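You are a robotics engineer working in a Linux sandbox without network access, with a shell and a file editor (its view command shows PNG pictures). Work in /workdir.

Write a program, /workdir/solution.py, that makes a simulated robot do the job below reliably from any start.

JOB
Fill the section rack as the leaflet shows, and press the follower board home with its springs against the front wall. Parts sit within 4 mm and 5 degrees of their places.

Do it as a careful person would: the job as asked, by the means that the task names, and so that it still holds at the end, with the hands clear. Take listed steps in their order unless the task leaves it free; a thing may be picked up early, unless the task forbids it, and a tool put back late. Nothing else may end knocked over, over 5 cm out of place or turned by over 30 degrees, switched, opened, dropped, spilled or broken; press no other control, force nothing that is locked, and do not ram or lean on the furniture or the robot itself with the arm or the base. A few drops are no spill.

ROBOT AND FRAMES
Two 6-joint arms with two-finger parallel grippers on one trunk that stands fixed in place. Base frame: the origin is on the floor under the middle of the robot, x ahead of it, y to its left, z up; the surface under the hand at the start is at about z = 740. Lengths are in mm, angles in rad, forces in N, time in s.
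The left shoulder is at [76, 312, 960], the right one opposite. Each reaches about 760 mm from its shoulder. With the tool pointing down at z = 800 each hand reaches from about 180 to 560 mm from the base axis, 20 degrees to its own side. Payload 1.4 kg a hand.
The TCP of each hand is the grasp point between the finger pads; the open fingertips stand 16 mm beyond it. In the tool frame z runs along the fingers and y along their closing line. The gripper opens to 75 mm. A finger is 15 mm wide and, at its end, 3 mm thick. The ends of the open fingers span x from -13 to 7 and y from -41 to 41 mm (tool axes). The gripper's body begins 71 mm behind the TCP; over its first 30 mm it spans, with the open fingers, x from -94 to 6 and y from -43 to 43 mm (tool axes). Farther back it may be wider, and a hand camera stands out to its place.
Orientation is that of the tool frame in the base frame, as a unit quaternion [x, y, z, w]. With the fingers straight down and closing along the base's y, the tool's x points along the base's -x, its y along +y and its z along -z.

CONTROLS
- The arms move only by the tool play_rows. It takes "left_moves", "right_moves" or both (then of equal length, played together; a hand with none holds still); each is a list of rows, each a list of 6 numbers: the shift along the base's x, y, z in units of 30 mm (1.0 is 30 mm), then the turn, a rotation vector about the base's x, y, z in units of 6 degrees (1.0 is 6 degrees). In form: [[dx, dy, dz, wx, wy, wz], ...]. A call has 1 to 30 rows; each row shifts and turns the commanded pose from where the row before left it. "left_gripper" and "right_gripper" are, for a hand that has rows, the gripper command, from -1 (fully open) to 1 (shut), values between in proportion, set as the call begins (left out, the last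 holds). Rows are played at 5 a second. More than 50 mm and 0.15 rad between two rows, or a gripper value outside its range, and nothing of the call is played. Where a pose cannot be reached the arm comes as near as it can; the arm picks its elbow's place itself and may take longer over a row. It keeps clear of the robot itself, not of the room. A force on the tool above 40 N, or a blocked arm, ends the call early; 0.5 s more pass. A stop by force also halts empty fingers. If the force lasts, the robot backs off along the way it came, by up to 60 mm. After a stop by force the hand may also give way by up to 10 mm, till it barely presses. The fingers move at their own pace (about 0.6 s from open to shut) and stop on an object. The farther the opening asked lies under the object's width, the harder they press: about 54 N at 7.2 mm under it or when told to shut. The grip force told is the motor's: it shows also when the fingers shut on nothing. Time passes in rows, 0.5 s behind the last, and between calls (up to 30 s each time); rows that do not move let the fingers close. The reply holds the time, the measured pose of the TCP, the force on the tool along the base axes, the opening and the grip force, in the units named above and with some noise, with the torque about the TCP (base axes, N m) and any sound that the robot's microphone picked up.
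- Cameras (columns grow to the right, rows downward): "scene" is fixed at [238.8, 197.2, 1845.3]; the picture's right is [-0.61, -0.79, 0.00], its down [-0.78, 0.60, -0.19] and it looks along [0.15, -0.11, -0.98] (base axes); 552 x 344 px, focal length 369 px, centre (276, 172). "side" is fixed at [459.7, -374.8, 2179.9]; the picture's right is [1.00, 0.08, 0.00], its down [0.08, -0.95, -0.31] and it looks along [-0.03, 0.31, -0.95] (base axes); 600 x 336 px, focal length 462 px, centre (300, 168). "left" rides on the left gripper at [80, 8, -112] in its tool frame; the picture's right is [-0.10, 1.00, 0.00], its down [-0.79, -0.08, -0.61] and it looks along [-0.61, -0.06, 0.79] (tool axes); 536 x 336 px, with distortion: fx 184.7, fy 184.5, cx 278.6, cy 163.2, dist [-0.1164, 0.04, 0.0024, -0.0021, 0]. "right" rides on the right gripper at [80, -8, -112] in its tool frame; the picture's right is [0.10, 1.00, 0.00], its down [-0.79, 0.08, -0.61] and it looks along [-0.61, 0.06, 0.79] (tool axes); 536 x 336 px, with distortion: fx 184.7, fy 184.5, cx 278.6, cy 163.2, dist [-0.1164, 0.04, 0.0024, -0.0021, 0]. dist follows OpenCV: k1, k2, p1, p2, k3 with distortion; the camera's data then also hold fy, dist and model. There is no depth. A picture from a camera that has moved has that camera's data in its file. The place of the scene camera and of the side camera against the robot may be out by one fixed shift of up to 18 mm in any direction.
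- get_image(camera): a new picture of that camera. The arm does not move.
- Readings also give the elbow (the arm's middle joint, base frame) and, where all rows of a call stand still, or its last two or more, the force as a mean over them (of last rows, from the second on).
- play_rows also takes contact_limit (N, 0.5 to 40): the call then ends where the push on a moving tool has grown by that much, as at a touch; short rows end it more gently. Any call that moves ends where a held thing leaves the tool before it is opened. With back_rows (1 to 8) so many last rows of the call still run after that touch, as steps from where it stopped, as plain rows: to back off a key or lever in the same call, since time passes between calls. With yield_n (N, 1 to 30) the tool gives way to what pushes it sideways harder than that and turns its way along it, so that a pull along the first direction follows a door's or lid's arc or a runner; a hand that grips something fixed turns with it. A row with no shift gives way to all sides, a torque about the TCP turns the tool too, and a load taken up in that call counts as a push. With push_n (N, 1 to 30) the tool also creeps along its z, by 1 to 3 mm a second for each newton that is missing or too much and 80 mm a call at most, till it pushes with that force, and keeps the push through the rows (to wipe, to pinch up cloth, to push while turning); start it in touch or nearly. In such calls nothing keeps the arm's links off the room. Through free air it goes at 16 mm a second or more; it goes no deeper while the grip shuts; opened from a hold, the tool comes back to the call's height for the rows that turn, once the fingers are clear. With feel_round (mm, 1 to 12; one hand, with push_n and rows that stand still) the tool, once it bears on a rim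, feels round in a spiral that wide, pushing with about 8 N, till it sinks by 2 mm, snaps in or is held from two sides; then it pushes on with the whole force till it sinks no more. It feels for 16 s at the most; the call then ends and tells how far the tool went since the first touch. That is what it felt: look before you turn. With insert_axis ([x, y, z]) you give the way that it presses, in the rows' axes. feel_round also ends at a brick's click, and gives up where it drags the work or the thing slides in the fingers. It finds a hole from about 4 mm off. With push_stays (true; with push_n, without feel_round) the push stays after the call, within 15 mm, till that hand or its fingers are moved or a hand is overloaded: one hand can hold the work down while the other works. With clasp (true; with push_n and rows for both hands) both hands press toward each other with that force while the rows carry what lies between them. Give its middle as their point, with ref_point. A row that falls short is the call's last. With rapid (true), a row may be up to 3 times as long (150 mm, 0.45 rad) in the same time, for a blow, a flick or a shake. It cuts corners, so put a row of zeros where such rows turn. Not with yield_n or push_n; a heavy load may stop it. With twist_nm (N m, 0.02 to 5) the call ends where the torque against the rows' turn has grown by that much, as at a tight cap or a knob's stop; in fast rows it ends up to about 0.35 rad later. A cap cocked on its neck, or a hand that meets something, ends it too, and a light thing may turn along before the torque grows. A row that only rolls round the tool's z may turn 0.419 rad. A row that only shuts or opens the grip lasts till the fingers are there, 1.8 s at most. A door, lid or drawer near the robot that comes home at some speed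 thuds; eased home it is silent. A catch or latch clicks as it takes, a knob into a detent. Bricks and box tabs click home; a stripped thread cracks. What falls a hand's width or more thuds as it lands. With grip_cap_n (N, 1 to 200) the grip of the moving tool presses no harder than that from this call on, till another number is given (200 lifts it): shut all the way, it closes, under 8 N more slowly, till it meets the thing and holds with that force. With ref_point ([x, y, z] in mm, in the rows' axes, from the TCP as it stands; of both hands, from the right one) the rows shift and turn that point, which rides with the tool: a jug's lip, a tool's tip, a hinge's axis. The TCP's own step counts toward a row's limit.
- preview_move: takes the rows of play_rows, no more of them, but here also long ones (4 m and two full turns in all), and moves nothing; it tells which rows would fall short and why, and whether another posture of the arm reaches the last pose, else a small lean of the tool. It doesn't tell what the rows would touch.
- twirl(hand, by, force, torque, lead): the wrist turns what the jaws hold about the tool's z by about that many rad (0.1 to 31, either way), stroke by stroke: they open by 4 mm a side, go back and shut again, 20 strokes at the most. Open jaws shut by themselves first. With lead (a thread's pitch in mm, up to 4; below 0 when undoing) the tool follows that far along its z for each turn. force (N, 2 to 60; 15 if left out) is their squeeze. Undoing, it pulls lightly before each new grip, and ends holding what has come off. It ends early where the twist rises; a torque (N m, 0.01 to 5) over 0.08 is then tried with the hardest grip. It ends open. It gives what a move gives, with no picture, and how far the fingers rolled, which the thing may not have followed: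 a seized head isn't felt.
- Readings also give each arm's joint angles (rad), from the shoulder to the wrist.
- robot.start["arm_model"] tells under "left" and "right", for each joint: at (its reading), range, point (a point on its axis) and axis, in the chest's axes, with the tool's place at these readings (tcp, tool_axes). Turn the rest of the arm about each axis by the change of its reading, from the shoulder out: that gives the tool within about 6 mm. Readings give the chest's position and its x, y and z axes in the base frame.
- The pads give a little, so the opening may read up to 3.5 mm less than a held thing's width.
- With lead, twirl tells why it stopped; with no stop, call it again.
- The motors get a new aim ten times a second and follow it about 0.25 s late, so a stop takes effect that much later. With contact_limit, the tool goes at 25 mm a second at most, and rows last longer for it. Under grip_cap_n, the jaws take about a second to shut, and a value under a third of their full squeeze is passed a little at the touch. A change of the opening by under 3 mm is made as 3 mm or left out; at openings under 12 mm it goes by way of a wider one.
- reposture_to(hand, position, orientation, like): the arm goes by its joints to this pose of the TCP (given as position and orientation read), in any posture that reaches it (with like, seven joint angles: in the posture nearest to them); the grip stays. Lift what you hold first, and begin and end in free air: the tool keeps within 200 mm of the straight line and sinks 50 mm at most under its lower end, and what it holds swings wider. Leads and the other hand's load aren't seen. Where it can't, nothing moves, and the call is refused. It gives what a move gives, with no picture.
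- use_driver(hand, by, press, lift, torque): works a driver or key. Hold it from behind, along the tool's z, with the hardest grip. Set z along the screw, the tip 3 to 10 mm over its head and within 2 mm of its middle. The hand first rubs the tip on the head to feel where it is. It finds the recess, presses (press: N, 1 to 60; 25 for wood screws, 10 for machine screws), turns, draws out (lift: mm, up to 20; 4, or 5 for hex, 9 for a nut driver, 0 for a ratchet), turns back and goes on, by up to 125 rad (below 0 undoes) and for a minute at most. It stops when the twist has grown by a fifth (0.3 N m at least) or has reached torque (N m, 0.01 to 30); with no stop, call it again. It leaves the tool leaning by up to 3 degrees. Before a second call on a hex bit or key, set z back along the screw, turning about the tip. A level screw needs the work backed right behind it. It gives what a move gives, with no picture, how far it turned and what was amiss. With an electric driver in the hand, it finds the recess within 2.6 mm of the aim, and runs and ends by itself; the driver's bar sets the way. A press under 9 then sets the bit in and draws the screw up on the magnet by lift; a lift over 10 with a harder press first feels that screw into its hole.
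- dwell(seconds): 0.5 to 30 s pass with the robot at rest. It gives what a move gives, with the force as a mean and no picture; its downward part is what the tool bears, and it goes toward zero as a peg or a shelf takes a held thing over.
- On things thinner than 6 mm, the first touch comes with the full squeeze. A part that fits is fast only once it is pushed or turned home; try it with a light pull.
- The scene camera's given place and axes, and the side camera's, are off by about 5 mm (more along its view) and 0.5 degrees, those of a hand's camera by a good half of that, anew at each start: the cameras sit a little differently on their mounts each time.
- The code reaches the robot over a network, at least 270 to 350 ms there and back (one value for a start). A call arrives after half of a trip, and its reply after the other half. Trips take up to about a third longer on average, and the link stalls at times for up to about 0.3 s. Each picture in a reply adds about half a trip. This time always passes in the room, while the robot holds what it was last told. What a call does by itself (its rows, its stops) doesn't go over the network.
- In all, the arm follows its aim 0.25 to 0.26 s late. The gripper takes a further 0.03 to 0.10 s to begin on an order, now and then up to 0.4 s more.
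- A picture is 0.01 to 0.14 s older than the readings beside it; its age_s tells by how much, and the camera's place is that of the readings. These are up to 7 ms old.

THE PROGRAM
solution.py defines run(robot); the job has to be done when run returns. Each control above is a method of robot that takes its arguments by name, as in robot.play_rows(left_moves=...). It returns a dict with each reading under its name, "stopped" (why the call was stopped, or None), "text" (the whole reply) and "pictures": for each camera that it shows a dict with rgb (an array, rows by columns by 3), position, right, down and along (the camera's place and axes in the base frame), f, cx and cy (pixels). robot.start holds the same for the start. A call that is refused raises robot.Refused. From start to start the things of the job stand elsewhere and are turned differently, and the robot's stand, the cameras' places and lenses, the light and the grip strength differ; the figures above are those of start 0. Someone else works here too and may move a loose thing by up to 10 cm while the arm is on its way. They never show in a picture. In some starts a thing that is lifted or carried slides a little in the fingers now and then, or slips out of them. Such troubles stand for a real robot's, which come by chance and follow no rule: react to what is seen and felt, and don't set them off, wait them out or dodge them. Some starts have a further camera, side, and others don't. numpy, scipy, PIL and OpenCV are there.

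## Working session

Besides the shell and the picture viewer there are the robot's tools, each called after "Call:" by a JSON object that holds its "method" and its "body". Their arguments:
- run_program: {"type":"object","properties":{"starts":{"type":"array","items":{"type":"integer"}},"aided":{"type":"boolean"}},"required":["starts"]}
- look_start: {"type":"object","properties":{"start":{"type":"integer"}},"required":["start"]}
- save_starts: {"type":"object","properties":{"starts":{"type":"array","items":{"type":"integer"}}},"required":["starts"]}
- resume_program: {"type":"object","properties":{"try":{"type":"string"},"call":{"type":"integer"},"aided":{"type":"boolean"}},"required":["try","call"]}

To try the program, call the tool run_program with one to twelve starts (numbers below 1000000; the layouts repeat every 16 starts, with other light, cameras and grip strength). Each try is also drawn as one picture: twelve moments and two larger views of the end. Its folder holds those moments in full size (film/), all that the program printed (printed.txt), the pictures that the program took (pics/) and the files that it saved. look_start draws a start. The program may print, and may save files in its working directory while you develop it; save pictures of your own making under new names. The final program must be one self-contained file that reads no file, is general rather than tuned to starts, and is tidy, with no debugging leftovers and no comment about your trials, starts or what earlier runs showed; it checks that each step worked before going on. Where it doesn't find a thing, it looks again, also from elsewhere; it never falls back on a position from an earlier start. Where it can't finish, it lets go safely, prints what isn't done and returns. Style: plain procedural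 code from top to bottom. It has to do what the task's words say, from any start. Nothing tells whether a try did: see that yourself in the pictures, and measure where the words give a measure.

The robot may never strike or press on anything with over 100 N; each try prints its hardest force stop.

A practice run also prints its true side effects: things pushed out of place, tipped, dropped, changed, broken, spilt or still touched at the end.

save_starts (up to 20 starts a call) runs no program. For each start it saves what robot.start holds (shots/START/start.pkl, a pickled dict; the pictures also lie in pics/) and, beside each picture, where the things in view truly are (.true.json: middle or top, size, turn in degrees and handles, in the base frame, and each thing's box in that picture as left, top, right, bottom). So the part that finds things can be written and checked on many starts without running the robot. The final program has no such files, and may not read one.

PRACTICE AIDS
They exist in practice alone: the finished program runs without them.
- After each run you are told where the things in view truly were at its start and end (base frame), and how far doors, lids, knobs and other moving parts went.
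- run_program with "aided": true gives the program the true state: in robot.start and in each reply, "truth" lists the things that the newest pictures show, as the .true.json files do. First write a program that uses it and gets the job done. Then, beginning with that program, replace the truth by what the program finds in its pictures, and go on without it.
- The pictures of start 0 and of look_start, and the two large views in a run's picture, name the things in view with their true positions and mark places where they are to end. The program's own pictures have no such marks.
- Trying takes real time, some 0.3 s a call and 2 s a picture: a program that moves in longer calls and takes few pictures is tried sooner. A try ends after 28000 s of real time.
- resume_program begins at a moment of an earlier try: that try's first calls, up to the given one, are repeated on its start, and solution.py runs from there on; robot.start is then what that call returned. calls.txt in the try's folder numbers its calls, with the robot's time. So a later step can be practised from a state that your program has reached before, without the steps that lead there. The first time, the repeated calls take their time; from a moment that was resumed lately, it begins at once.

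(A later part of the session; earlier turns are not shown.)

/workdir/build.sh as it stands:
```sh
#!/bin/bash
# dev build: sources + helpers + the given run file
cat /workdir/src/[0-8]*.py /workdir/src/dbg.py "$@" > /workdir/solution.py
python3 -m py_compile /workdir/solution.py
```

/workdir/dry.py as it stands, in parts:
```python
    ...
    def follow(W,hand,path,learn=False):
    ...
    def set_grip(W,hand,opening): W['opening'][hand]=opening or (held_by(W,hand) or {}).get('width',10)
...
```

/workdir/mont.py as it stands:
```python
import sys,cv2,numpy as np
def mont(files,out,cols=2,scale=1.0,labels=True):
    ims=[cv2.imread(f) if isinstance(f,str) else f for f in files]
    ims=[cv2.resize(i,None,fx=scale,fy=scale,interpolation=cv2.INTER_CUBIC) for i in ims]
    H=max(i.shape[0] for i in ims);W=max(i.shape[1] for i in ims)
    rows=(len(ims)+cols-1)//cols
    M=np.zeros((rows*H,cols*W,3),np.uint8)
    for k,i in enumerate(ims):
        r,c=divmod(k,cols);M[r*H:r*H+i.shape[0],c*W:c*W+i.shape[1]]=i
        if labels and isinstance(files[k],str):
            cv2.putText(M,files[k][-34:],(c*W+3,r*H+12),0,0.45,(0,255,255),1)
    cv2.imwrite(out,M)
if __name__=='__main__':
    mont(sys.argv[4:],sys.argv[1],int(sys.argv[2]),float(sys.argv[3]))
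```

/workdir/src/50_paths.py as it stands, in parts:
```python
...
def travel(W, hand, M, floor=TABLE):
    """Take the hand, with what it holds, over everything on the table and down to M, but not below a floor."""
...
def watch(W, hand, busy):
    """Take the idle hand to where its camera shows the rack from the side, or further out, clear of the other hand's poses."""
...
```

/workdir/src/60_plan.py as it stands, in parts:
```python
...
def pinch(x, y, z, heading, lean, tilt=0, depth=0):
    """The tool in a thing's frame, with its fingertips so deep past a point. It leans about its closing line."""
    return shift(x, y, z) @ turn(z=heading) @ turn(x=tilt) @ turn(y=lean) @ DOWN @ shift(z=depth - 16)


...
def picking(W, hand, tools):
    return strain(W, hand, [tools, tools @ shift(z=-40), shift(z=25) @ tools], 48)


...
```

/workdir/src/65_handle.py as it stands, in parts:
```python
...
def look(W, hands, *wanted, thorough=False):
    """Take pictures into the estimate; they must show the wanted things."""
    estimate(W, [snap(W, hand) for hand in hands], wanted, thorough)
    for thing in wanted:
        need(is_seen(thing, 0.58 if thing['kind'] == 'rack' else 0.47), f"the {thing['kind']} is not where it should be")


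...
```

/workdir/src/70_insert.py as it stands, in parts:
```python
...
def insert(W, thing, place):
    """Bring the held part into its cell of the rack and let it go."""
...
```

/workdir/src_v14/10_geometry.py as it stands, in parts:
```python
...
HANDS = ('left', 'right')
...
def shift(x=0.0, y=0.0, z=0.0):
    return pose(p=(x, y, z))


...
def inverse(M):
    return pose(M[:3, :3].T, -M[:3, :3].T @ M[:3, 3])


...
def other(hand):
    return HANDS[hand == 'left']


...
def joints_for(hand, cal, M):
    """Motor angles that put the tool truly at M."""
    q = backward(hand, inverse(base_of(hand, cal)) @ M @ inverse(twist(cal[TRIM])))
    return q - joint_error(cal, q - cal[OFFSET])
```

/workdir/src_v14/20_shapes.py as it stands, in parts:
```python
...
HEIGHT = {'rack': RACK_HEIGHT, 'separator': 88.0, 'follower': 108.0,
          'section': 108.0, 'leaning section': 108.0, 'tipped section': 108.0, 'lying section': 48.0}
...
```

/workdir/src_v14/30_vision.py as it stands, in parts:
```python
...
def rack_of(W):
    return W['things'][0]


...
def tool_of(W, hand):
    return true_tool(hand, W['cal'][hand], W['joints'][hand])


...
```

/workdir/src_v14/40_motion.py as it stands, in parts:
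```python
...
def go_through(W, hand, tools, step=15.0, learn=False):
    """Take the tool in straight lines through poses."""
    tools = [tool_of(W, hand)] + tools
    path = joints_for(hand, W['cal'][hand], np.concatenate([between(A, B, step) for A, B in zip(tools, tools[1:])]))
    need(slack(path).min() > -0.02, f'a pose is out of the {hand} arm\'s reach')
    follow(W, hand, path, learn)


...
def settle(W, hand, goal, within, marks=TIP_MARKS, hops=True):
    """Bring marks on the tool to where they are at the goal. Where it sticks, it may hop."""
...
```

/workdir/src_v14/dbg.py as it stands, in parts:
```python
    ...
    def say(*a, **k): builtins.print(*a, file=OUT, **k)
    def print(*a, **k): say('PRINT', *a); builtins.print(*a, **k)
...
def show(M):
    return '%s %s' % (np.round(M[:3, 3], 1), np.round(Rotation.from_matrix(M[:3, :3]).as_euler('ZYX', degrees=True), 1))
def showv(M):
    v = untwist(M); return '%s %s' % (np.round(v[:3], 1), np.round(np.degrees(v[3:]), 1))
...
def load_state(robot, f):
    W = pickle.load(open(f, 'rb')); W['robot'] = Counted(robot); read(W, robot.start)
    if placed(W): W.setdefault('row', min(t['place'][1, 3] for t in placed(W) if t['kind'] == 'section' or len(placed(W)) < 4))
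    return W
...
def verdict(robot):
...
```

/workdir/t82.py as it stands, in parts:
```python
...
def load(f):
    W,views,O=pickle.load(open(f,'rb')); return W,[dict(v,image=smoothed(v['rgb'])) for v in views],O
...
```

View /workdir/runs/072_start261/ov_019.jpg

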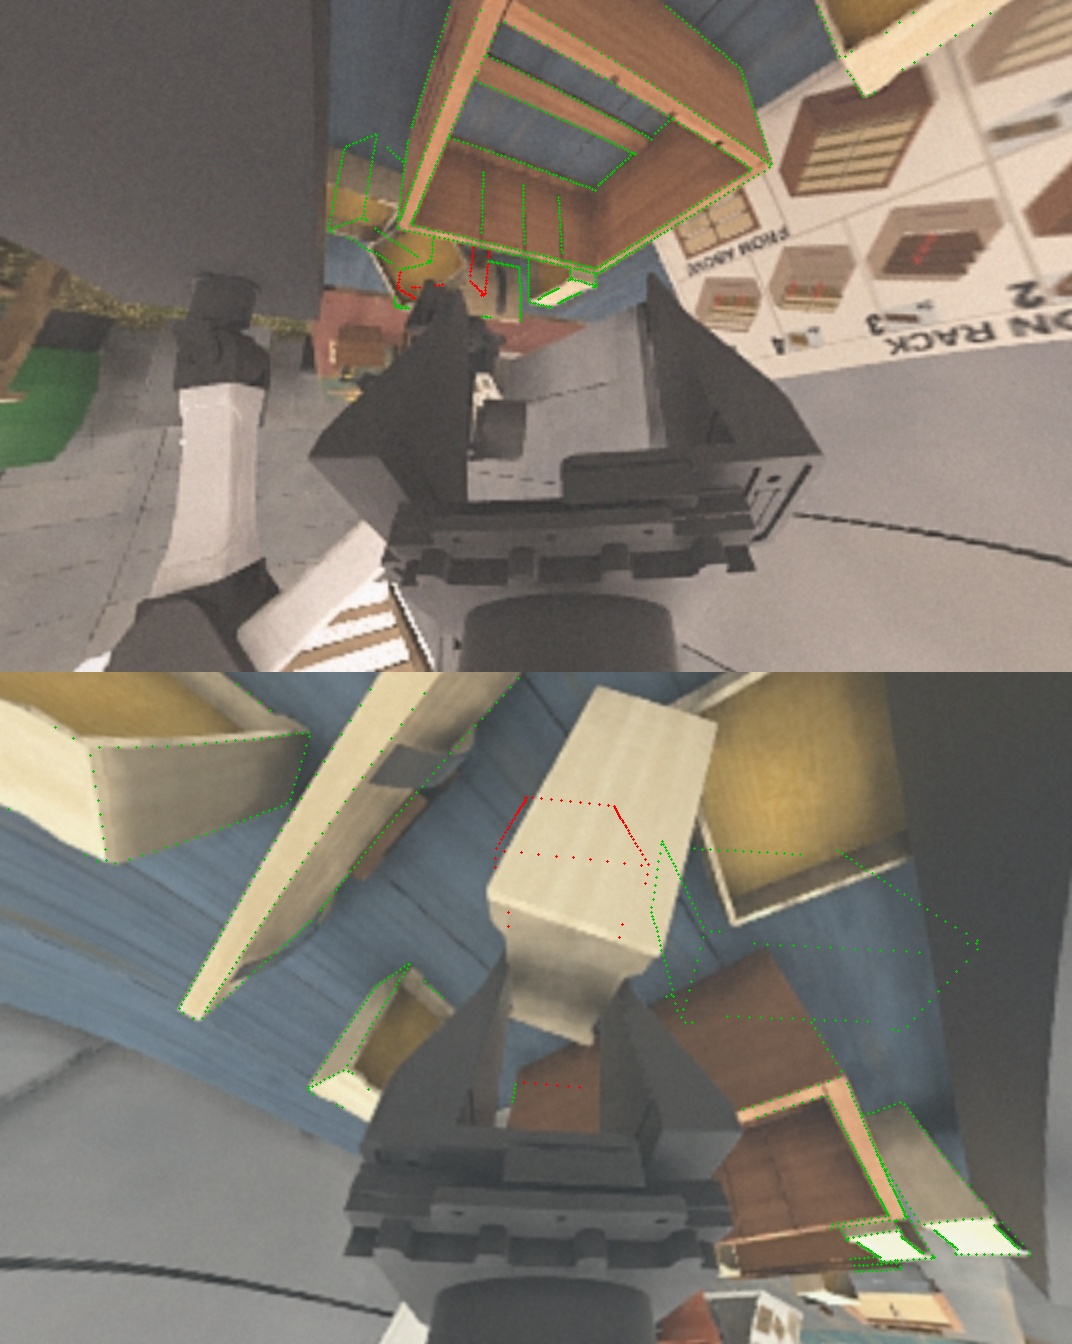

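View /workdir/runs/072_start261/ov_018.jpg

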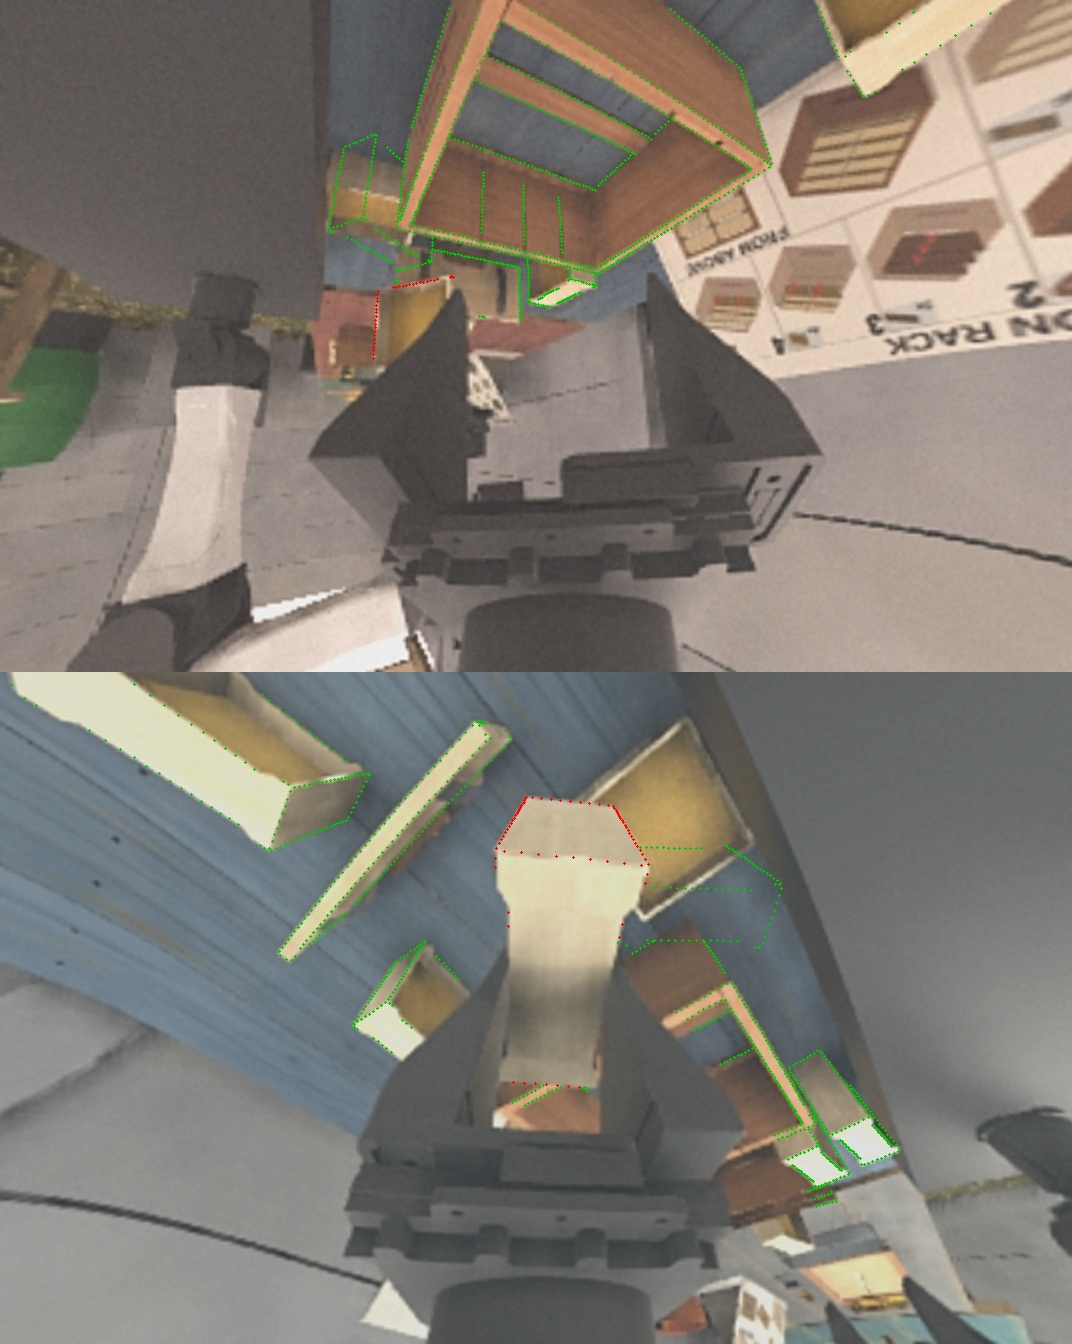

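```bash
cd /workdir; python3 - <<'E'
import cv2,numpy as np
ims=[cv2.resize(cv2.imread(f'runs/072_start261/ov_{n:03d}.jpg')[:672],None,fx=.7,fy=.7) for n in (6,7,16,17)]
cv2.imwrite('v/a.png',np.vstack([np.hstack(ims[:2]),np.hstack(ims[2:])]))
E
sed -n 5,40p runs/072_start261/out.txt | cut -c1-170
python3 - <<'E'
import sys; sys.path.insert(0,'/workdir')
from core import *
for n in (1,5,6,8,10,11,15,16,17,18):
    e=pickle.load(open(f'/workdir/runs/072_start261/look_{n:03d}.pkl','rb'))
    print(n,[(t['centre'],t['tilt'],t['yaw']) for t in e['truth'] if t['name']=='comb section' and t['centre'][0]<260 and t['centre'][1]<0][-1:], {h:np.degrees(e['before']['joints'][h]).round() for h in ['right']})
E
```

```text
STATE s2 t 105.5 calls 44
-- section 3 at [284. 236.] left cost 0.4 G [  0.    0.  105.5] [ -0.   0. 180.] -> [251. 280.] 99 t 140.4
    1 grab      89 c [-199.1  -67.7   53.8] z -0.2..-0.1 rot [ 0.  -0.  -5.9] T [-199.  -68.   54.] tilt 0 foot 0 R 360 40 -90
      grip 36.8
    2 lift      88 c [-199.6  -67.5   77.9] z 23.7..24.2 rot [ 0.2 -0.2 -6. ] T [-199.  -67.   79.] tilt 0 foot 25 R 360 40 -90
    3 set_down  71 c [-243.3 -105.3  183.5] z 128.9..130.2 rot [-0.9  0.3  8.3] T [-242. -106.  183.] tilt 1 foot 128 R 360 40 -90
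    4 set_down  81 c [-242.3 -102.5   64.5] z 10.5..10.6 rot [-0.1 -0.   8.2] T [-241. -102.   65.] tilt 0 foot 11 R 360 40 -90
      let go c [-242.8 -100.6   52.4] z -1.7..-1.5 rot [-0.2  0.1  8.4] open 55
    5 set_down  89 c [-242.6  -99.3   53.7] z -0.3..-0.2 rot [ 0.  -0.1  8.4] T [-242. -100.   54.] tilt 0 foot 0 R 360 40 -90
-- section 4 at [ 388. -196.] right cost 1.5 G [  0.    0.  105.5] [180.   0. 180.] -> [ 405. -419.] 99 t 197.4
    6 grab      82 c [233.4  33.   54.1] z 0.0..0.2 rot [ 0.  -0.1  9. ] T [233.  34.  54.] tilt 0 foot 0 R 360 40 -90
      grip 36.8
    7 lift      73 c [232.3  34.6  80.2] z 25.6..26.7 rot [ 0.1 -0.5  9.2] T [233.  35.  81.] tilt 0 foot 26 R 360 40 -90
    8 set_down  84 c [458.2  46.1 186.2] z 131.6..132.8 rot [-1.   0.1  9.2] T [458.  46. 186.] tilt 1 foot 132 R 360 40 -90
    9 set_down  74 c [457.3  48.1  66.2] z 11.4..13.0 rot [-0.2 -0.8  9.3] T [457.  48.  67.] tilt 0 foot 13 R 360 40 -90
      let go c [455.7  48.8  53.7] z -0.6..0.0 rot [-0.1 -0.3  9.2] open 55
   10 set_down  86 c [456.   46.9  54.3] z 0.3..0.4 rot [ 0.  -0.1  9.8] T [454.  47.  54.] tilt 0 foot 0 R 360 40 -90
-- section 1 at [371. 268.] left cost 1.8 G [  0.    0.  105.5] [180.   0. 180.] -> [366. 539.] 104 t 251.0
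   11 grab      85 c [-230.4   19.6   53.7] z -0.4..-0.3 rot [ 0.  -0.  13.6] T [-230.   19.   54.] tilt 0 foot 0 R 360 40 -90
      grip 36.8
   12 lift      87 c [-229.4   18.4   77.1] z 22.3..23.9 rot [-0.7  0.5 13.6] T [-230.   18.   78.] tilt 0 foot 24 R 360 40 -90
   13 set_down  85 c [-500.2   15.3  186.8] z 132.3..133.4 rot [ 0.1 -0.5 13.8] T [-500.   14.  187.] tilt 1 foot 132 R 360 40 -90
   14 set_down  70 c [-504.5   15.2   66.2] z 12.0..12.4 rot [ 0.  -0.2 13.3] T [-504.   14.   66.] tilt 0 foot 12 R 360 40 -90
      let go c [-503.2   16.6   53.2] z -1.6..0.0 rot [-0.7 -0.6 13.6] open 55
   15 set_down  77 c [-502.8   17.2   53.5] z -0.6..-0.5 rot [ 0.  -0.1 14. ] T [-502.   16.   54.] tilt 0 foot 0 R 360 40 -90
-- section 5 at [ 299. -169.] right cost 3.8 G [ -7.5   0.  105.5] [180.   0. 180.] -> [ 289. -219.] 46 t 311.8
   16 grab      84 c [207.4 -56.4  54.1] z 0.1..0.2 rot [-0.  -0.1  0.1] T [206. -55.  54.] tilt 0 foot 0 R 360 40 -90
      grip 37.1
   17 lift      74 c [205.7 -53.7  80.3] z 25.9..26.6 rot [-0.3 -0.2 -0.2] T [206. -54.  79.] tilt 1 foot 25 R 360 40 -90
   18 set_down  77 c [255.4 -67.3 173.9] z 118.3..121.4 rot [ -1.1  -1.1 -44.9] T [255. -67. 174.] tilt 1 foot 118 R 360 40 -90
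TROUBLE the section is not where it should be in run>move>set_down>look
   19 set_down  34 c [248.9 -40.4  68.3] z 9.9..19.2 rot [  3.9   2.6 -44.9] T [259. -70.  76.] tilt 31 foot -1 R 360 40 -90
SETUP FAILED  1672, in look
    need(is_seen(thing, 0.58 if thing['kind'] == 'rack' else 0.47), f"the {thing['kind']} is not where it should be")
    ~~~~^^^^^^^^^^^^^^^^^^^^^^^^^^^^^^^^^^^^^^^^^^^^^^^^^^^^^^^^^^^^^^^^^^^^^^^^^^^^^^^^^^^^^^^^^^^^^^^^^^^^^^^^^^^^^
  File "solution.py", line 2319, in <lambda>
1 [([231.0, -137.0, 796.0], 4, -39.0)] {'right': array([ 45., -13., 112.,  48.,  85.,  -3.])}
5 [([231.0, -137.0, 796.0], 4, -39.0)] {'right': array([ 45., -13., 112.,  47.,  85.,  -3.])}
6 [([231.0, -137.0, 796.0], 4, -39.0)] {'right': array([ 24.,  23.,  98.,  60.,  89., -72.])}
8 [([231.0, -137.0, 796.0], 4, -39.0)] {'right': array([ -12.,   19.,   84.,   80.,   90., -108.])}
10 [([231.0, -137.0, 796.0], 4, -39.0)] {'right': array([ -12.,   21.,  101.,   59.,   90., -108.])}
11 [([231.0, -137.0, 796.0], 4, -39.0)] {'right': array([ 45., -13., 112.,  47.,  85.,  -3.])}
15 [([231.0, -137.0, 796.0], 4, -39.0)] {'right': array([ 45., -13., 112.,  47.,  85.,  -3.])}
16 [([231.0, -137.0, 796.0], 4, -39.0)] {'right': array([ 34.,  11., 115.,  56.,  89., -54.])}
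17 [([231.0, -143.0, 808.0], 17, -37.0)] {'right': array([ 34.,  11., 116.,  53.,  90., -53.])}
18 [([216.0, -185.0, 764.0], 90, -89.0)] {'right': array([ 23.,   4., 103.,  76.,  91., -19.])}
```

View /workdir/v/a.png

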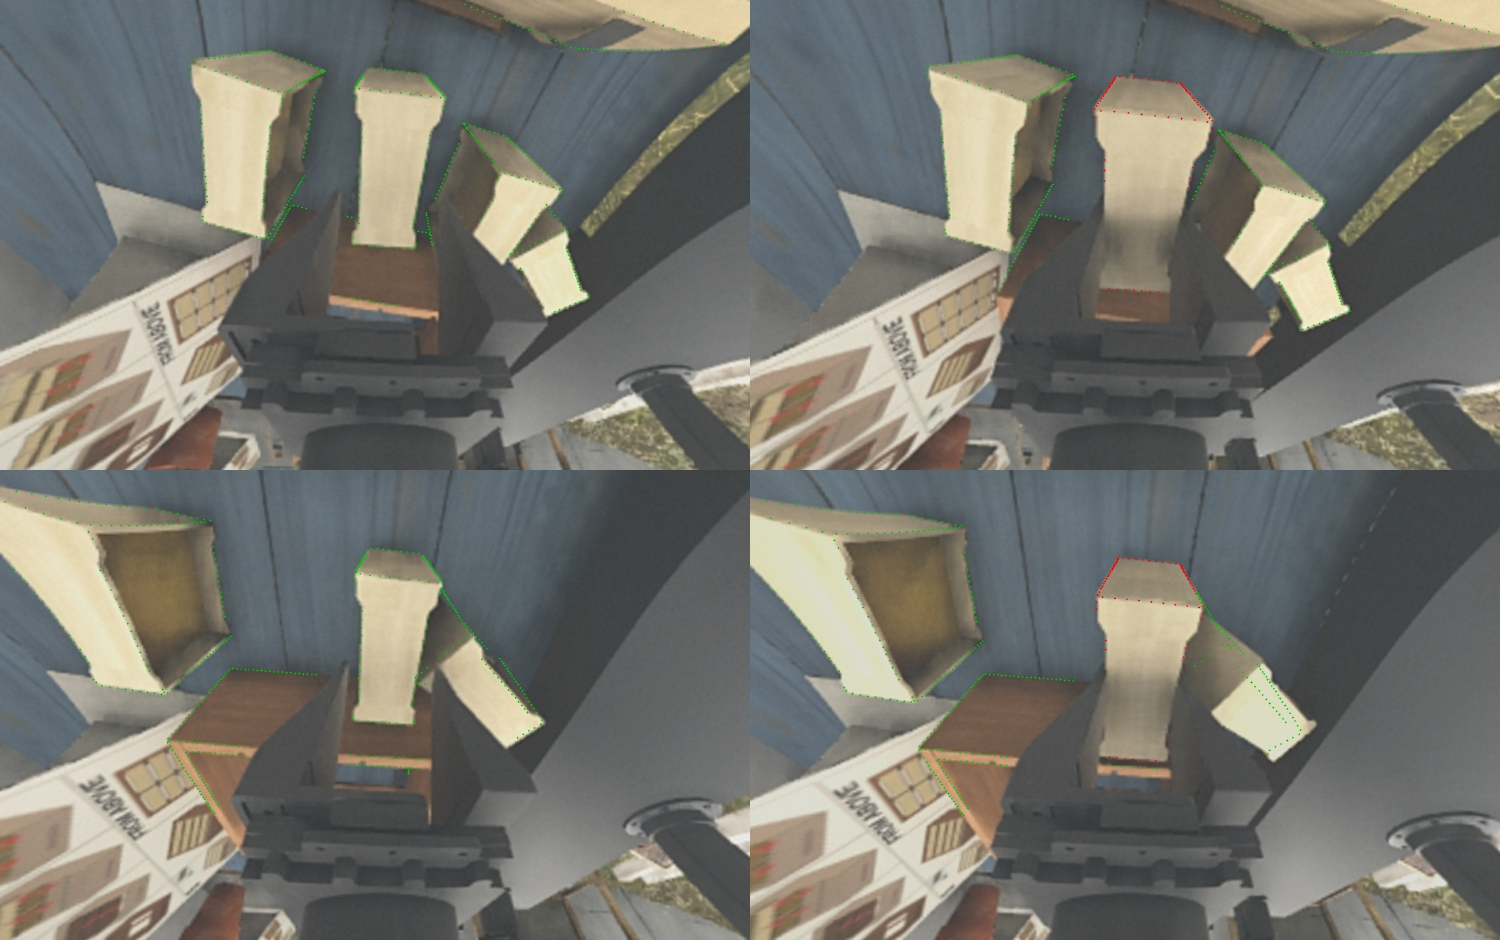

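```bash
cd /workdir; for d in runs/0[56]*_start*; do n=${d##*start}; if [ $((n%16)) = 5 ] && [ -f $d/out.txt ]; then echo == $d; grep "^-- sec\|TROUBLE\|VERDICT" $d/out.txt | cut -c1-130; fi; done | tail -n 40
```

```text
-- section 1 at [286. 236.] left cost 0.3 G [  0.2   0.  105.5] [180.  10. 180.] -> [-54.  88.] 0 t 453.7
TROUBLE the left arm stopped short: test drop in run>work>fill_rack>insert>enter_section>enter_rim>line_up>settle>go_through>follo
-- section 5 at [374. 268.] left cost 0.3 G [  0.2   0.2 103.8] [179.6   5.  175. ] -> [-54.  88.] 0 t 935.1
-- section 10 at [458. 284.] left cost 1.3 G [  1.1   0.2 104.1] [177.7  24.9 174.5] -> [54. 88.] 0 t 1027.1
TROUBLE the left arm stopped short: test drop in run>work>fill_rack>insert>travel>follow>play
-- section 5 at [ 390. -196.] left cost 2.0 G [ -0.6   0.  105.7] [ -0.  35. 180.] -> [54. 88.] 180 t 1475.8
-- section 7 at [ 486. -183.] right cost 0.5 G [  0.5  -0.2 103.9] [-179.1   10.  -174.9] -> [54. 37.] 180 t 1582.7
-- section 6 at [ 300. -169.] right cost 2.5 G [-13.7  -0.2 104.2] [-177.1   29.9 -174.2] -> [-54.  37.] 180 t 1680.3
-- section 8 at [ 225. -143.] right cost 0.5 G [  7.5   0.2 103.8] [  -0.    0. -175.] -> [ 54. -15.] 0 t 1763.1
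-- section 9 at [189. 260.] left cost 3.7 G [-52.5 -23.7  63.9] [ 90. -42. 180.] -> [233. 278.] 84 t 1866.5
-- section 9 at [214. 283.] left cost 2.3 G [  0.2   0.2 103.8] [179.6   5.  175. ] -> [-54. -15.] 0 t 1931.0
-- section 11 at [387. 534.] left cost 0.0 G [  0.    0.  105.5] [ -0.   0. 180.] -> [-54. -66.] 180 t 2107.0
TROUBLE a section is missing or cannot be stood up in run>work>fill_rack>fetch>pick_up
TROUBLE a section is missing or cannot be stood up in run>work>fill_rack>fetch>pick_up
TROUBLE a section is missing or cannot be stood up in run>work>fill_rack>fetch>pick_up
TROUBLE a section is missing or cannot be stood up in run>work>fill_rack>fetch>pick_up
TROUBLE a section is missing or cannot be stood up in run>work>fill_rack>fetch>pick_up
VERDICT [363.4   0.   90. ] [1, 0, 1, 1, 1, 1, 1, 0, 1, 6, 52, 363]
== runs/062_start197
-- section 1 at [371. 271.] left cost 0.3 G [  0.2   0.  105.5] [180.  10. 180.] -> [-54.  88.] 0 t 441.0
-- section 6 at [455. 287.] left cost 1.3 G [  1.1   0.2 104.1] [177.7  24.9 174.5] -> [54. 88.] 0 t 541.1
-- section 2 at [284. 239.] left cost 0.0 G [  0.    0.  105.5] [180.   0. 180.] -> [-54.  37.] 0 t 626.2
-- section 3 at [ 388. -193.] right cost 1.3 G [ -1.1   0.2 104.1] [   2.3   24.9 -174.5] -> [54. 37.] 0 t 714.6
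-- section 4 at [ 484. -180.] right cost 0.2 G [  0.2   0.  105.5] [180.  10. 180.] -> [ 54. -15.] 180 t 808.3
-- section 7 at [ 223. -140.] right cost 1.5 G [ -6.6  -0.2 104. ] [-178.2   19.9 -174.7] -> [-54. -15.] 180 t 884.9
-- section 5 at [ 299. -167.] right cost 0.0 G [  0.1   0.  105.5] [180.   5. 180.] -> [ 54. -66.] 180 t 959.1
-- section 8 at [186. 262.] left cost 3.6 G [-52.5 -23.7  63.9] [ 90. -42. 180.] -> [250. 262.] 99 t 1044.5
-- section 8 at [238. 263.] left cost 0.0 G [  0.    0.  105.5] [ -0.   0. 180.] -> [-54. -66.] 180 t 1095.0
VERDICT [1.4 0.  1. ] [1, 0, 0, 1, 1, 1, 0, 1, 1, 1, 1, 1]
== runs/068_start229
-- section 1 at [285. 238.] left cost 0.3 G [  0.2   0.  105.5] [180.  10. 180.] -> [-54.  88.] 0 t 417.0
-- section 6 at [457. 285.] left cost 1.3 G [  1.1   0.2 104.1] [177.7  24.9 174.5] -> [54. 88.] 0 t 525.5
-- section 2 at [373. 270.] left cost 0.0 G [  0.    0.  105.5] [180.   0. 180.] -> [-54.  37.] 0 t 673.9
-- section 4 at [ 486. -181.] right cost 1.3 G [  1.1  -0.2 104.1] [-177.7   24.9 -174.5] -> [54. 37.] 180 t 773.8
-- section 5 at [ 389. -194.] right cost 0.2 G [ -0.2   0.  105.5] [ -0.  10. 180.] -> [ 54. -15.] 0 t 848.4
-- section 7 at [ 224. -143.] right cost 1.2 G [ -7.1   0.  105.6] [180.  25. 180.] -> [-54. -15.] 180 t 936.2
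-- section 3 at [ 300. -168.] right cost 0.0 G [  0.1   0.  105.5] [180.   5. 180.] -> [ 54. -66.] 180 t 1007.2
-- section 8 at [188. 260.] left cost 3.7 G [-52.5 -23.7  63.9] [ 90. -42. 180.] -> [252. 260.] 99 t 1085.0
-- section 8 at [242. 261.] left cost 0.0 G [  0.    0.  105.5] [ -0.   0. 180.] -> [-54. -66.] 180 t 1137.9
VERDICT [1.4 0.  0. ] [1, 1, 1, 1, 1, 1, 1, 1, 1, 1, 1, 1]
```

```bash
cd /workdir; echo 263; grep -n -A45 "^-- follower" runs/072_start263/out.txt | cut -c1-200 | head -60
```

```text
263
202:-- follower 9 at [ 426. -315.] right cost 0.2 G [  0.7  -0.  110.4] [ -0.  10. 180.] -> [  0. -98.] 0 t 1636.2
203-  111 grab      66 c [344.4 -78.   62.1] z 8.0..8.1 rot [-0.2 -0.1 68.1] T [339.  -76.6  62. ] tilt 0 foot 8 R 369 39 -68
204-      grip 9.4
205-  112 lift      66 c [342.5 -78.5  87.2] z 32.6..33.9 rot [-0.7 -0.1 68.2] T [338.6 -77.5  87. ] tilt 1 foot 32 R 369 39 -68
206-  113 insert    77/78 c [   1.  -102.   194.8] z 136.9..144.7 rot [-0.   2.1  0.4] T [  -0.4 -107.7  193. ] tilt 3 foot 134 R 369 39 -68
207-  114 line_up   75/79 c [  0.1 -99.3 179.2] z 120.4..130.1 rot [ 0.7  2.5 -0.1] T [  -2.4 -104.7  178. ] tilt 4 foot 117 R 369 39 -68
208-      lined     c [ -0.9 -99.9 179. ] z 119.4..130.7 rot [0.4 3.  0. ] q3 80
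209-  115 enter_rim 74/77 c [   3.7 -103.1  156.8] z 101.8..103.8 rot [-0.7 -0.5 -0. ] T [   1.5 -108.5  156. ] tilt 1 foot 100 R 369 39 -68
210-  116 sinks_fre 75/76 c [   2.2 -100.   145.2] z 89.7..92.7 rot [-0.9 -0.8  0. ] T [   0.4 -105.8  143. ] tilt 1 foot 88 R 369 39 -68
211-      let go c [  2.7 -96.6  78.3] z 23.4..25.1 rot [ 0.4 -0.4 -0. ] open 20
212-  117 seat_part 79/64/81/86 c [  1.2 -97.1  60. ] z 5.6..6.4 rot [-0.2  0.2  0.1] T [   0.6 -102.7   61. ] tilt 0 foot 7 R 369 39 -68
213-  118 press     79/89 c [  1.3 -97.1  60.6] z 6.5..6.7 rot [-0.2 -0.   0.2] T [   0.6 -102.7   61. ] tilt 0 foot 7 R 369 39 -68
214-  119 seat_part 79/63/78/89 c [  0.3 -96.7  64.4] z 8.0..12.9 rot [-0.1 -1.3  0.2] T [   0.6 -102.7   61. ] tilt 0 foot 7 R 369 39 -68
215-  120 press     78/90 c [  0.1 -96.6  64.7] z 8.1..13.3 rot [-0.  -1.4  0.2] T [   0.6 -102.7   61. ] tilt 0 foot 7 R 369 39 -68
216-  121 seat_part 80/69/80/88 c [  0.2 -96.2  64.2] z 7.8..12.6 rot [ 0.1 -1.3  0.2] T [   0.9 -101.8   61. ] tilt 0 foot 7 R 369 39 -68
217-  122 press     78/91 c [  0.  -95.9  64.5] z 7.9..13.1 rot [ 0.4 -1.4  0.3] T [   0.9 -101.8   61. ] tilt 0 foot 7 R 369 39 -68
218-  !! play_rows None ["right joints allow a turn about the tool's z of: [3.142, -1.047]", 'heard: snap'] [array([ 61.,  32.,  88.,  59.,  92., -53.])]
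219-  123 seat_part 80/67/81/89 c [ -0.  -95.8  64.1] z 7.2..13.1 rot [ 0.6 -1.5  0.2] T [   0.  -101.4   60. ] tilt 0 foot 6 R 369 39 -68
220-TROUBLE a follower does not sit at its place in run>run>work>fill_rack>seat_parts
221-PRINT Taking a fresh look, since a follower does not sit at its place.
222-STATE s18 t 1782.9 calls 747
223-stock 18 views rac(373,36,-69)
224-   l dq [-0.1  1.1  0.2 -1.7 -2.1  0.9] sag [0.4 0.2 0.3] base [-0.3  2.5  0.1  0.  -0.   0. ] mount [ 0.2 -0.8 -1. ] [ 0.  -0.1 -0. ]
225-   r dq [-0.3  1.   0.3 -0.7  0.6  2.2] sag [ 0.5 -0.3  0.2] base [-0.5 -1.3 -1.5 -0.  -0.  -0. ] mount [ 1.4  3.8 -1.5] [-0.2 -0.1 -0.1]
226-STATE s19 t 1895.0 calls 792
227-  124 seat_part 77/85/80/86 c [  1.5 -95.8  60.4] z 5.1..7.8 rot [ 0.8 -0.7  0.1] T [   0.  -101.4   60. ] tilt 0 foot 6 R 369 39 -68
228--- push [372.  36.] left cost -16.4 G [-129.    0.  117.] [180.   0. 180.] -> [383.   9.] home [462.7  40.2 740.1] [-67.6   0.   -0.1] t 1911.0
229-  125 push      79 [372.5  36.3 740.2] [-68.6  -0.    0. ] T [ 0.  0. 58.] tilt 0 foot 0 R 369 39 -68
230-  126 push      77 [380.4  10.7 740.2] [-69.1  -0.    0.1] T [ 0.  0. 58.] tilt 0 foot 0 R 377 13 -68
231-  127 seat_part 73/75/74/89 c [  1.2 -95.9  60.2] z 5.4..7.1 rot [ 0.7 -0.4  0.1] T [  -1.3 -101.9   60. ] tilt 0 foot 6 R 377 13 -68
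232--- push [380.  11.] left cost -10.7 G [   0.  -133.5  117. ] [ -90.    0. -180.] -> [462.  42.] home [462.7  40.2 740.1] [-67.6   0.   -0.1] t 1950.6
233-  128 push      80 [380.1   9.5 740.3] [-68.9  -0.    0. ] T [ 0.  0. 58.] tilt 0 foot 0 R 377 13 -68
234-  129 push      81 [446.8  36.3 740.3] [-69.4  -0.    0. ] T [ 0.  0. 58.] tilt 0 foot 0 R 444 41 -69
235-  130 seat_part 72/82/81/79 c [  0.7 -95.6  60. ] z 5.6..6.4 rot [ 0.9 -0.2  0.1] T [   0.5 -101.9   60. ] tilt 0 foot 6 R 444 41 -69
236-STATE s20 t 2016.3 calls 848
237-STATE s21 t 2030.4 calls 852
238-VERDICT [1.6 0.  0. ] [1, 0, 1, 1, 1, 0, 1, 1, 0, 2, 0, 1]
239-END [([444.0, 41.0, 798.0], -69.0)]
```

```bash
cd /workdir; grep -a -c "heard: snap" runs/0[5-7]*/out.txt | awk -F: '{print $1,$2}' | sed 's#runs/##; s#/out.txt##' | tr '\n' ';' | cut -c1-3000; echo; grep -a -h -o "heard: [a-z ,]*" runs/*/out.txt | sort | uniq -c; grep -a -B3 -A2 "heard: snap" runs/072_start25[89]/out.txt runs/072_start26[0589]/out.txt | cut -c1-220 | head -70
```

```text
050_start144 0;050_start145 0;050_start146 0;050_start147 0;050_start148 0;050_start149 0;050_start150 0;050_start151 0;050_start152 0;050_start153 0;050_start154 0;050_start155 0;051_start156 0;051_start157 0;051_start158 0;051_start159 0;051_start160 0;051_start161 0;051_start162 0;051_start163 0;051_start164 0;051_start165 0;053_start176 0;053_start177 0;053_start178 0;053_start179 0;053_start180 0;053_start182 0;053_start183 0;053_start184 0;053_start185 0;054_start185 0;055_start185 0;056_start185 0;057_start185 0;058_start170 0;058_start186 0;058_start187 0;058_start188 0;058_start189 0;058_start190 0;058_start191 0;058_start192 0;058_start193 0;058_start194 0;058_start195 0;058_start196 0;059_start196 0;060_start196 0;061_start196 0;062_start197 0;062_start198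 0;062_start199 0;062_start200 0;062_start201 0;062_start202 0;062_start203 0;062_start204 0;062_start205 0;062_start206 0;062_start207 0;062_start208 0;064_start210 0;065_start210 0;066_start210 0;067_start210 0;068_start221 0;068_start222 0;068_start223 0;068_start224 0;068_start225 0;068_start226 0;068_start227 0;068_start228 0;068_start229 0;068_start230 0;068_start231 0;068_start232 0;070_start224 0;071_start232 0;072_start257 0;072_start258 0;072_start259 0;072_start260 0;072_start261 0;072_start262 0;072_start263 1;072_start265 0;072_start266 0;072_start268 0;072_start269 0;072_start271 0;

      1 heard: snap
     33 heard: thud
      1 heard: thud, thud
```

```bash
cd /workdir; grep -a "STATE s14" runs/068_start224/out.txt runs/068_start232/out.txt; head -3 runs/070_start224/calls.txt; grep -a -l "snap" runs/*/calls.txt | head; sed -n 728,750p runs/072_start263/calls.txt | cut -c1-200; grep -a -h -A12 "^-- follower" runs/068_start22[1-4]/out.txt | grep -a "press\|seat_part" | cut -c1-170; python3 - <<'E'
import json
j=json.load(open('/workdir/shots/0/pics/000_side.true.json'))
print([k for k in j]); print([t for t in j['things'] if 'follower' in t['name'] or 'rack' in t['name']])
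print({k:v for k,v in j.items() if k!='things'})
E
ls v | grep -i leaf; ls odd odd2 | head
```

```text
runs/068_start224/out.txt:STATE s14 t 1379.7 calls 586
runs/068_start232/out.txt:STATE s14 t 1260.4 calls 559
1 3.1 s play_rows
2 4.2 s reposture_to
3 9.0 s play_rows
728 1742.3 s play_rows
729 1742.7 s get_image
730 1743.1 s get_image
731 1746.6 s play_rows
732 1748.4 s play_rows
733 1748.7 s get_image
734 1749.2 s get_image
735 1752.0 s play_rows
736 1756.0 s play_rows
737 1759.6 s play_rows
738 1760.0 s get_image
739 1760.4 s get_image
740 1764.1 s play_rows
741 1765.9 s play_rows
742 1766.2 s get_image
743 1766.8 s get_image
744 1769.6 s play_rows
745 1771.6 s play_rows
746 1773.4 s play_rows
747 1778.9 s play_rows
748 1782.9 s play_rows
749 1783.2 s get_image
750 1783.7 s get_image
   89 seat_part 73/68/72/82 c [  0.1 -96.8  61.1] z 6.9..7.3 rot [-0.4  0.1 -0. ] T [  -0.3 -102.1   61. ] tilt 0 foot 7 R 358 -6 -87
   90 press     75/82 c [  0.2 -97.   61. ] z 6.7..7.3 rot [-0.5  0.1  0. ] T [  -0.3 -102.1   61. ] tilt 0 foot 7 R 358 -6 -87
   91 seat_part 73/79/69/85 c [  0.3 -97.   60.2] z 5.7..6.8 rot [-0.7  0.3  0. ] T [  -0.3 -102.1   61. ] tilt 0 foot 7 R 358 -6 -87
   87 seat_part 72/78/70/88 c [ -0.4 -96.7  59.8] z 5.7..6.0 rot [-0.3  0.1  0. ] T [  -0.4 -102.1   61. ] tilt 0 foot 7 R 400 -49 -92
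   88 press     73/86 c [  0.3 -96.7  60. ] z 5.3..6.7 rot [-0.3  0.4  0.1] T [  -0.4 -102.1   61. ] tilt 0 foot 7 R 400 -49 -92
   89 seat_part 74/77/72/87 c [  0.6 -96.6  59.8] z 5.0..6.6 rot [-0.4  0.4  0.1] T [  -0.4 -102.1   61. ] tilt 0 foot 7 R 400 -49 -92
  106 seat_part 73/66/83/89 c [  0.1 -96.9  59.8] z 5.7..6.0 rot [-0.1  0.1 -0. ] T [   0.9 -102.3   61. ] tilt 0 foot 7 R 432 116 -95
  107 press     79/86 c [  0.1 -97.1  60.3] z 6.3..6.3 rot [-0.3  0.   0. ] T [   0.9 -102.3   61. ] tilt 0 foot 7 R 432 116 -95
  108 seat_part 78/62/70/87 c [ -0.  -97.   60.6] z 6.5..6.8 rot [-0.6 -0.1 -0. ] T [  -0.2 -101.4   61. ] tilt 0 foot 7 R 432 116 -95
  109 seat_part 77/68/72/77 c [  0.3 -96.7  60.3] z 5.8..6.7 rot [-0.3  0.2 -0.2] T [   0.4 -102.1   61. ] tilt 0 foot 7 R 410 30 2
  110 press     78/62 c [  0.2 -96.5  60.4] z 5.9..6.9 rot [-0.1  0.3 -0.3] T [   0.4 -102.1   61. ] tilt 0 foot 7 R 410 30 2
  111 seat_part 78/66/62/74 c [ -0.3 -97.4  60.1] z 6.0..6.2 rot [-0.8  0.  -0.1] T [   1.4 -102.1   61. ] tilt 0 foot 7 R 410 30 2
['time_s', 'things']
[{'name': 'section rack', 'centre': [501.0, 31.0, 798.0], 'size': [242.0, 250.0, 116.0], 'yaw': 3.0, 'tilt': 0, 'foot_top_z': [740.0, 856.0], 'box': [280, 136, 364, 227]}, {'name': 'sprung follower board', 'centre': [475.0, -304.0, 802.0], 'size': [216.0, 21.0, 108.0], 'yaw': -180.0, 'tilt': 0, 'foot_top_z': [748.0, 856.0], 'box': [266, 288, 345, 301]}]
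{'time_s': 0.0}
odd:
041_start112_12.pkl
041_start120_16.pkl
041_start120_21.pkl
043_start131_11.pkl
043_start131_15.pkl
043_start131_30.pkl
044_start136_13.pkl
044_start136_8.pkl
044_start137_12.pkl
```

```bash
cd /workdir; for n in 221 222 224 229 232; do grep -a "STATE" runs/068_start$n/out.txt | tail -n 3 | tr '\n' ' '; grep -a "^-- push" runs/068_start$n/out.txt | wc -l; done; ls runs/068_start229 | tr '\n' ' ' | cut -c1-100; ls start0/pics; grep -a -A14 "^-- follower" runs/068_start229/out.txt | cut -c1-170
```

```text
STATE s14 t 1213.4 calls 495 STATE s15 t 1409.3 calls 579 STATE s16 t 1426.9 calls 584 1
STATE s14 t 1153.7 calls 492 STATE s15 t 1248.5 calls 534 STATE s16 t 1264.6 calls 539 0
STATE s14 t 1379.7 calls 586 STATE s15 t 1629.9 calls 699 STATE s16 t 1647.0 calls 704 1
STATE s14 t 1210.7 calls 528 STATE s15 t 1315.7 calls 576 STATE s16 t 1338.2 calls 581 0
STATE s14 t 1260.4 calls 559 STATE s15 t 1535.2 calls 685 STATE s16 t 1552.0 calls 690 2
calls.txt film film.png look_001.pkl look_002.pkl look_003.pkl look_004.pkl look_005.pkl look_006.pk
000_left.json
000_left.png
000_right.json
000_right.png
000_scene.json
000_scene.png
000_side.json
000_side.png
-- follower 9 at [ 370. -312.] right cost 0.2 G [  0.7  -0.  110.4] [ -0.  10. 180.] -> [  0. -98.] 0 t 1220.5
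   89 grab      77 c [350.1  14.1  62.2] z 8.2..8.3 rot [ 0.1  0.  89.9] T [344.  15.  62.] tilt 0 foot 8 R 360 40 -90
      grip 9.3
   90 lift      77 c [350.   11.8  89.1] z 34.4..35.8 rot [ 0.   0.6 89.8] T [344.  14.  88.] tilt 0 foot 33 R 360 40 -90
   91 insert    75/71 c [   3.3 -100.5  189.9] z 133.2..138.6 rot [-0.1  1.4  0.6] T [   1. -106.  187.] tilt 3 foot 127 R 360 40 -90
   92 line_up   76/78 c [  -0.1 -100.   178.6] z 118.3..131.1 rot [ 1.   3.4 -0.1] T [  -2. -105.  176.] tilt 5 foot 113 R 360 40 -90
      lined     c [  -0.5 -100.9  179.2] z 118.8..131.8 rot [1.  3.4 0. ] q3 77
   93 enter_rim 76/76 c [  2.3 -99.8 159.8] z 105.5..106.0 rot [ 0.3 -0.1 -0.2] T [   1. -105.  157.] tilt 1 foot 101 R 360 40 -90
   94 sinks_fre 75/67 c [  2.7 -98.9 146.6] z 91.7..93.4 rot [-0.4 -0.4  0.1] T [  -0. -105.  144.] tilt 1 foot 88 R 360 40 -90
      let go c [  2.2 -96.7  75.1] z 20.7..21.5 rot [ 0.1 -0.2  0. ] open 20
   95 seat_part 76/64/69/84 c [  0.1 -96.8  60.4] z 6.3..6.6 rot [-0.4  0.1  0.2] T [  -0. -102.   61.] tilt 0 foot 7 R 360 40 -90
   96 press     78/86 c [ -0.  -96.8  60.6] z 6.6..6.7 rot [-0.4  0.   0.2] T [  -0. -102.   61.] tilt 0 foot 7 R 360 40 -90
   97 seat_part 77/61/65/86 c [  0.1 -96.8  60.7] z 6.3..7.1 rot [-0.6  0.2  0.3] T [  -0. -101.   61.] tilt 0 foot 7 R 360 40 -90
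STATE s15 t 1315.7 calls 576
STATE s16 t 1338.2 calls 581
```

```bash
cd /workdir; cat > ex/r22.py <<'E'

def run(robot):
    f = max(((-np.linalg.norm(np.subtract(pickle.load(open(f, 'rb'))['joints']['left'], np.delete(robot.start['left_joint angles'], 2))), f) for f in FILES))[1]
    W = load_state(robot, f); say(f)
    try:
        thing = [t for t in W['things'] if t['kind'] == 'follower'][0]
        look(W, HANDS, rack_of(W), thing)
        rack, top = rack_of(W)['pose'], HEIGHT[thing['kind']]
        pushes = np.array([pinch(0, 0, top, heading, lean) @ shift(x=-2) for heading in (0, 180) for lean in range(-25, 26, 5)])
        costs = {hand: 10 * (1 + pushes[:, 2, 2]) + picking(W, hand, thing['pose'] @ pushes) for hand in HANDS}
        hand = min(HANDS, key=lambda hand: costs[hand].min() + np.linalg.norm(tool_of(W, hand)[:3, 3] - rack[:3, 3]) / 50)
        at = thing['pose'] @ pushes[costs[hand].argmin()]
        watch(W, other(hand), [tool_of(W, hand), shift(z=40) @ at, at])
        travel(W, hand, shift(z=25) @ at)
        set_grip(W, hand, 0)
        look(W, HANDS, rack_of(W), thing)
        at = thing['pose'] @ pushes[costs[hand].argmin()]
        settle(W, hand, shift(z=6) @ at, 1.2)
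        say(hand, show(at), np.degrees(W['joints'][hand]).round())
        for d in [0] + list(range(5, 81, 5)):
            follow(W, hand, [joints_for(hand, W['cal'][hand], shift(z=-d) @ at)])
            r = W['reading']
            say(d, showv(inverse(at) @ tool_of(W, hand)), r[hand + '_wrist_force'], [k for k in r if 'ound' in k or 'hear' in k], [(k, r[k]) for k in r if k not in ('text', 'truth', 'pictures') and not k.startswith(('left', 'right', 'chest'))])
            if 'snap' in r['text']: say(r['text']); break
        go_through(W, hand, [shift(z=45) @ at], 6)
        look(W, HANDS, rack_of(W), thing)
    except Exception: say(traceback.format_exc()[-900:])
    verdict(robot)
FILES = ['/workdir/runs/068_start222/s15.pkl']
E
./build.sh ex/r22.py
```

```text
(no output)
```

Call:
{"method": "resume_program", "body": {"try": "068_start222", "call": 534, "aided": true}}

```text
start 222: the program ran to its end; ended at 1286 s after 24 calls; force stops 0; side effects: none; picture: runs/073_start222/film.png
truly, at the start (base frame, mm): section rack middle [400.0, -49.0, 798.0], turned -92.0 degrees; separator middle [425.0, 339.0, 792.0], turned 0.0 degrees; separator middle [425.0, 306.0, 792.0], turned 0.0 degrees; separator middle [425.0, 271.0, 792.0], turned 0.0 degrees; comb section middle [505.0, 185.0, 794.0], turned -96.0 degrees; comb section middle [517.0, -300.0, 794.0], turned -90.0 degrees; comb section middle [429.0, 167.0, 794.0], turned -94.0 degrees; comb section middle [439.0, -274.0, 794.0], turned -79.0 degrees; comb section middle [350.0, 168.0, 794.0], turned -82.0 degrees; comb section middle [355.0, -303.0, 794.0], turned -86.0 degrees; comb section middle [233.0, 193.0, 794.0], turned -93.0 degrees; comb section middle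 [241.0, -267.0, 794.0], turned -98.0 degrees; sprung follower board middle [425.0, -404.0, 802.0], turned -180.0 degrees
truly, at the end (base frame, mm): section rack middle [400.0, -49.0, 798.0], turned -92.0 degrees; separator middle [463.0, -52.0, 800.0], turned -92.0 degrees; separator middle [411.0, -49.0, 800.0], turned -92.0 degrees; separator middle [360.0, -48.0, 800.0], turned -92.0 degrees; comb section middle [332.0, -100.0, 800.0], turned 88.0 degrees; comb section middle [439.0, 5.0, 800.0], turned -92.0 degrees; comb section middle [336.0, 8.0, 800.0], turned 88.0 degrees; comb section middle [487.0, -106.0, 800.0], turned 88.0 degrees; comb section middle [490.0, 2.0, 800.0], turned -92.0 degrees; comb section middle [436.0, -104.0, 800.0], turned 88.0 degrees; comb section middle [387.0, 6.0, 800.0], turned -92.0 degrees; comb section middle [384.0, -103.0, 800.0], turned -92.0 degrees; sprung follower board middle [298.0, -45.0, 800.0], turned -92.0 degrees; leaflet middle [715.0, 59.0, 873.0], turned -92.0 degrees
```

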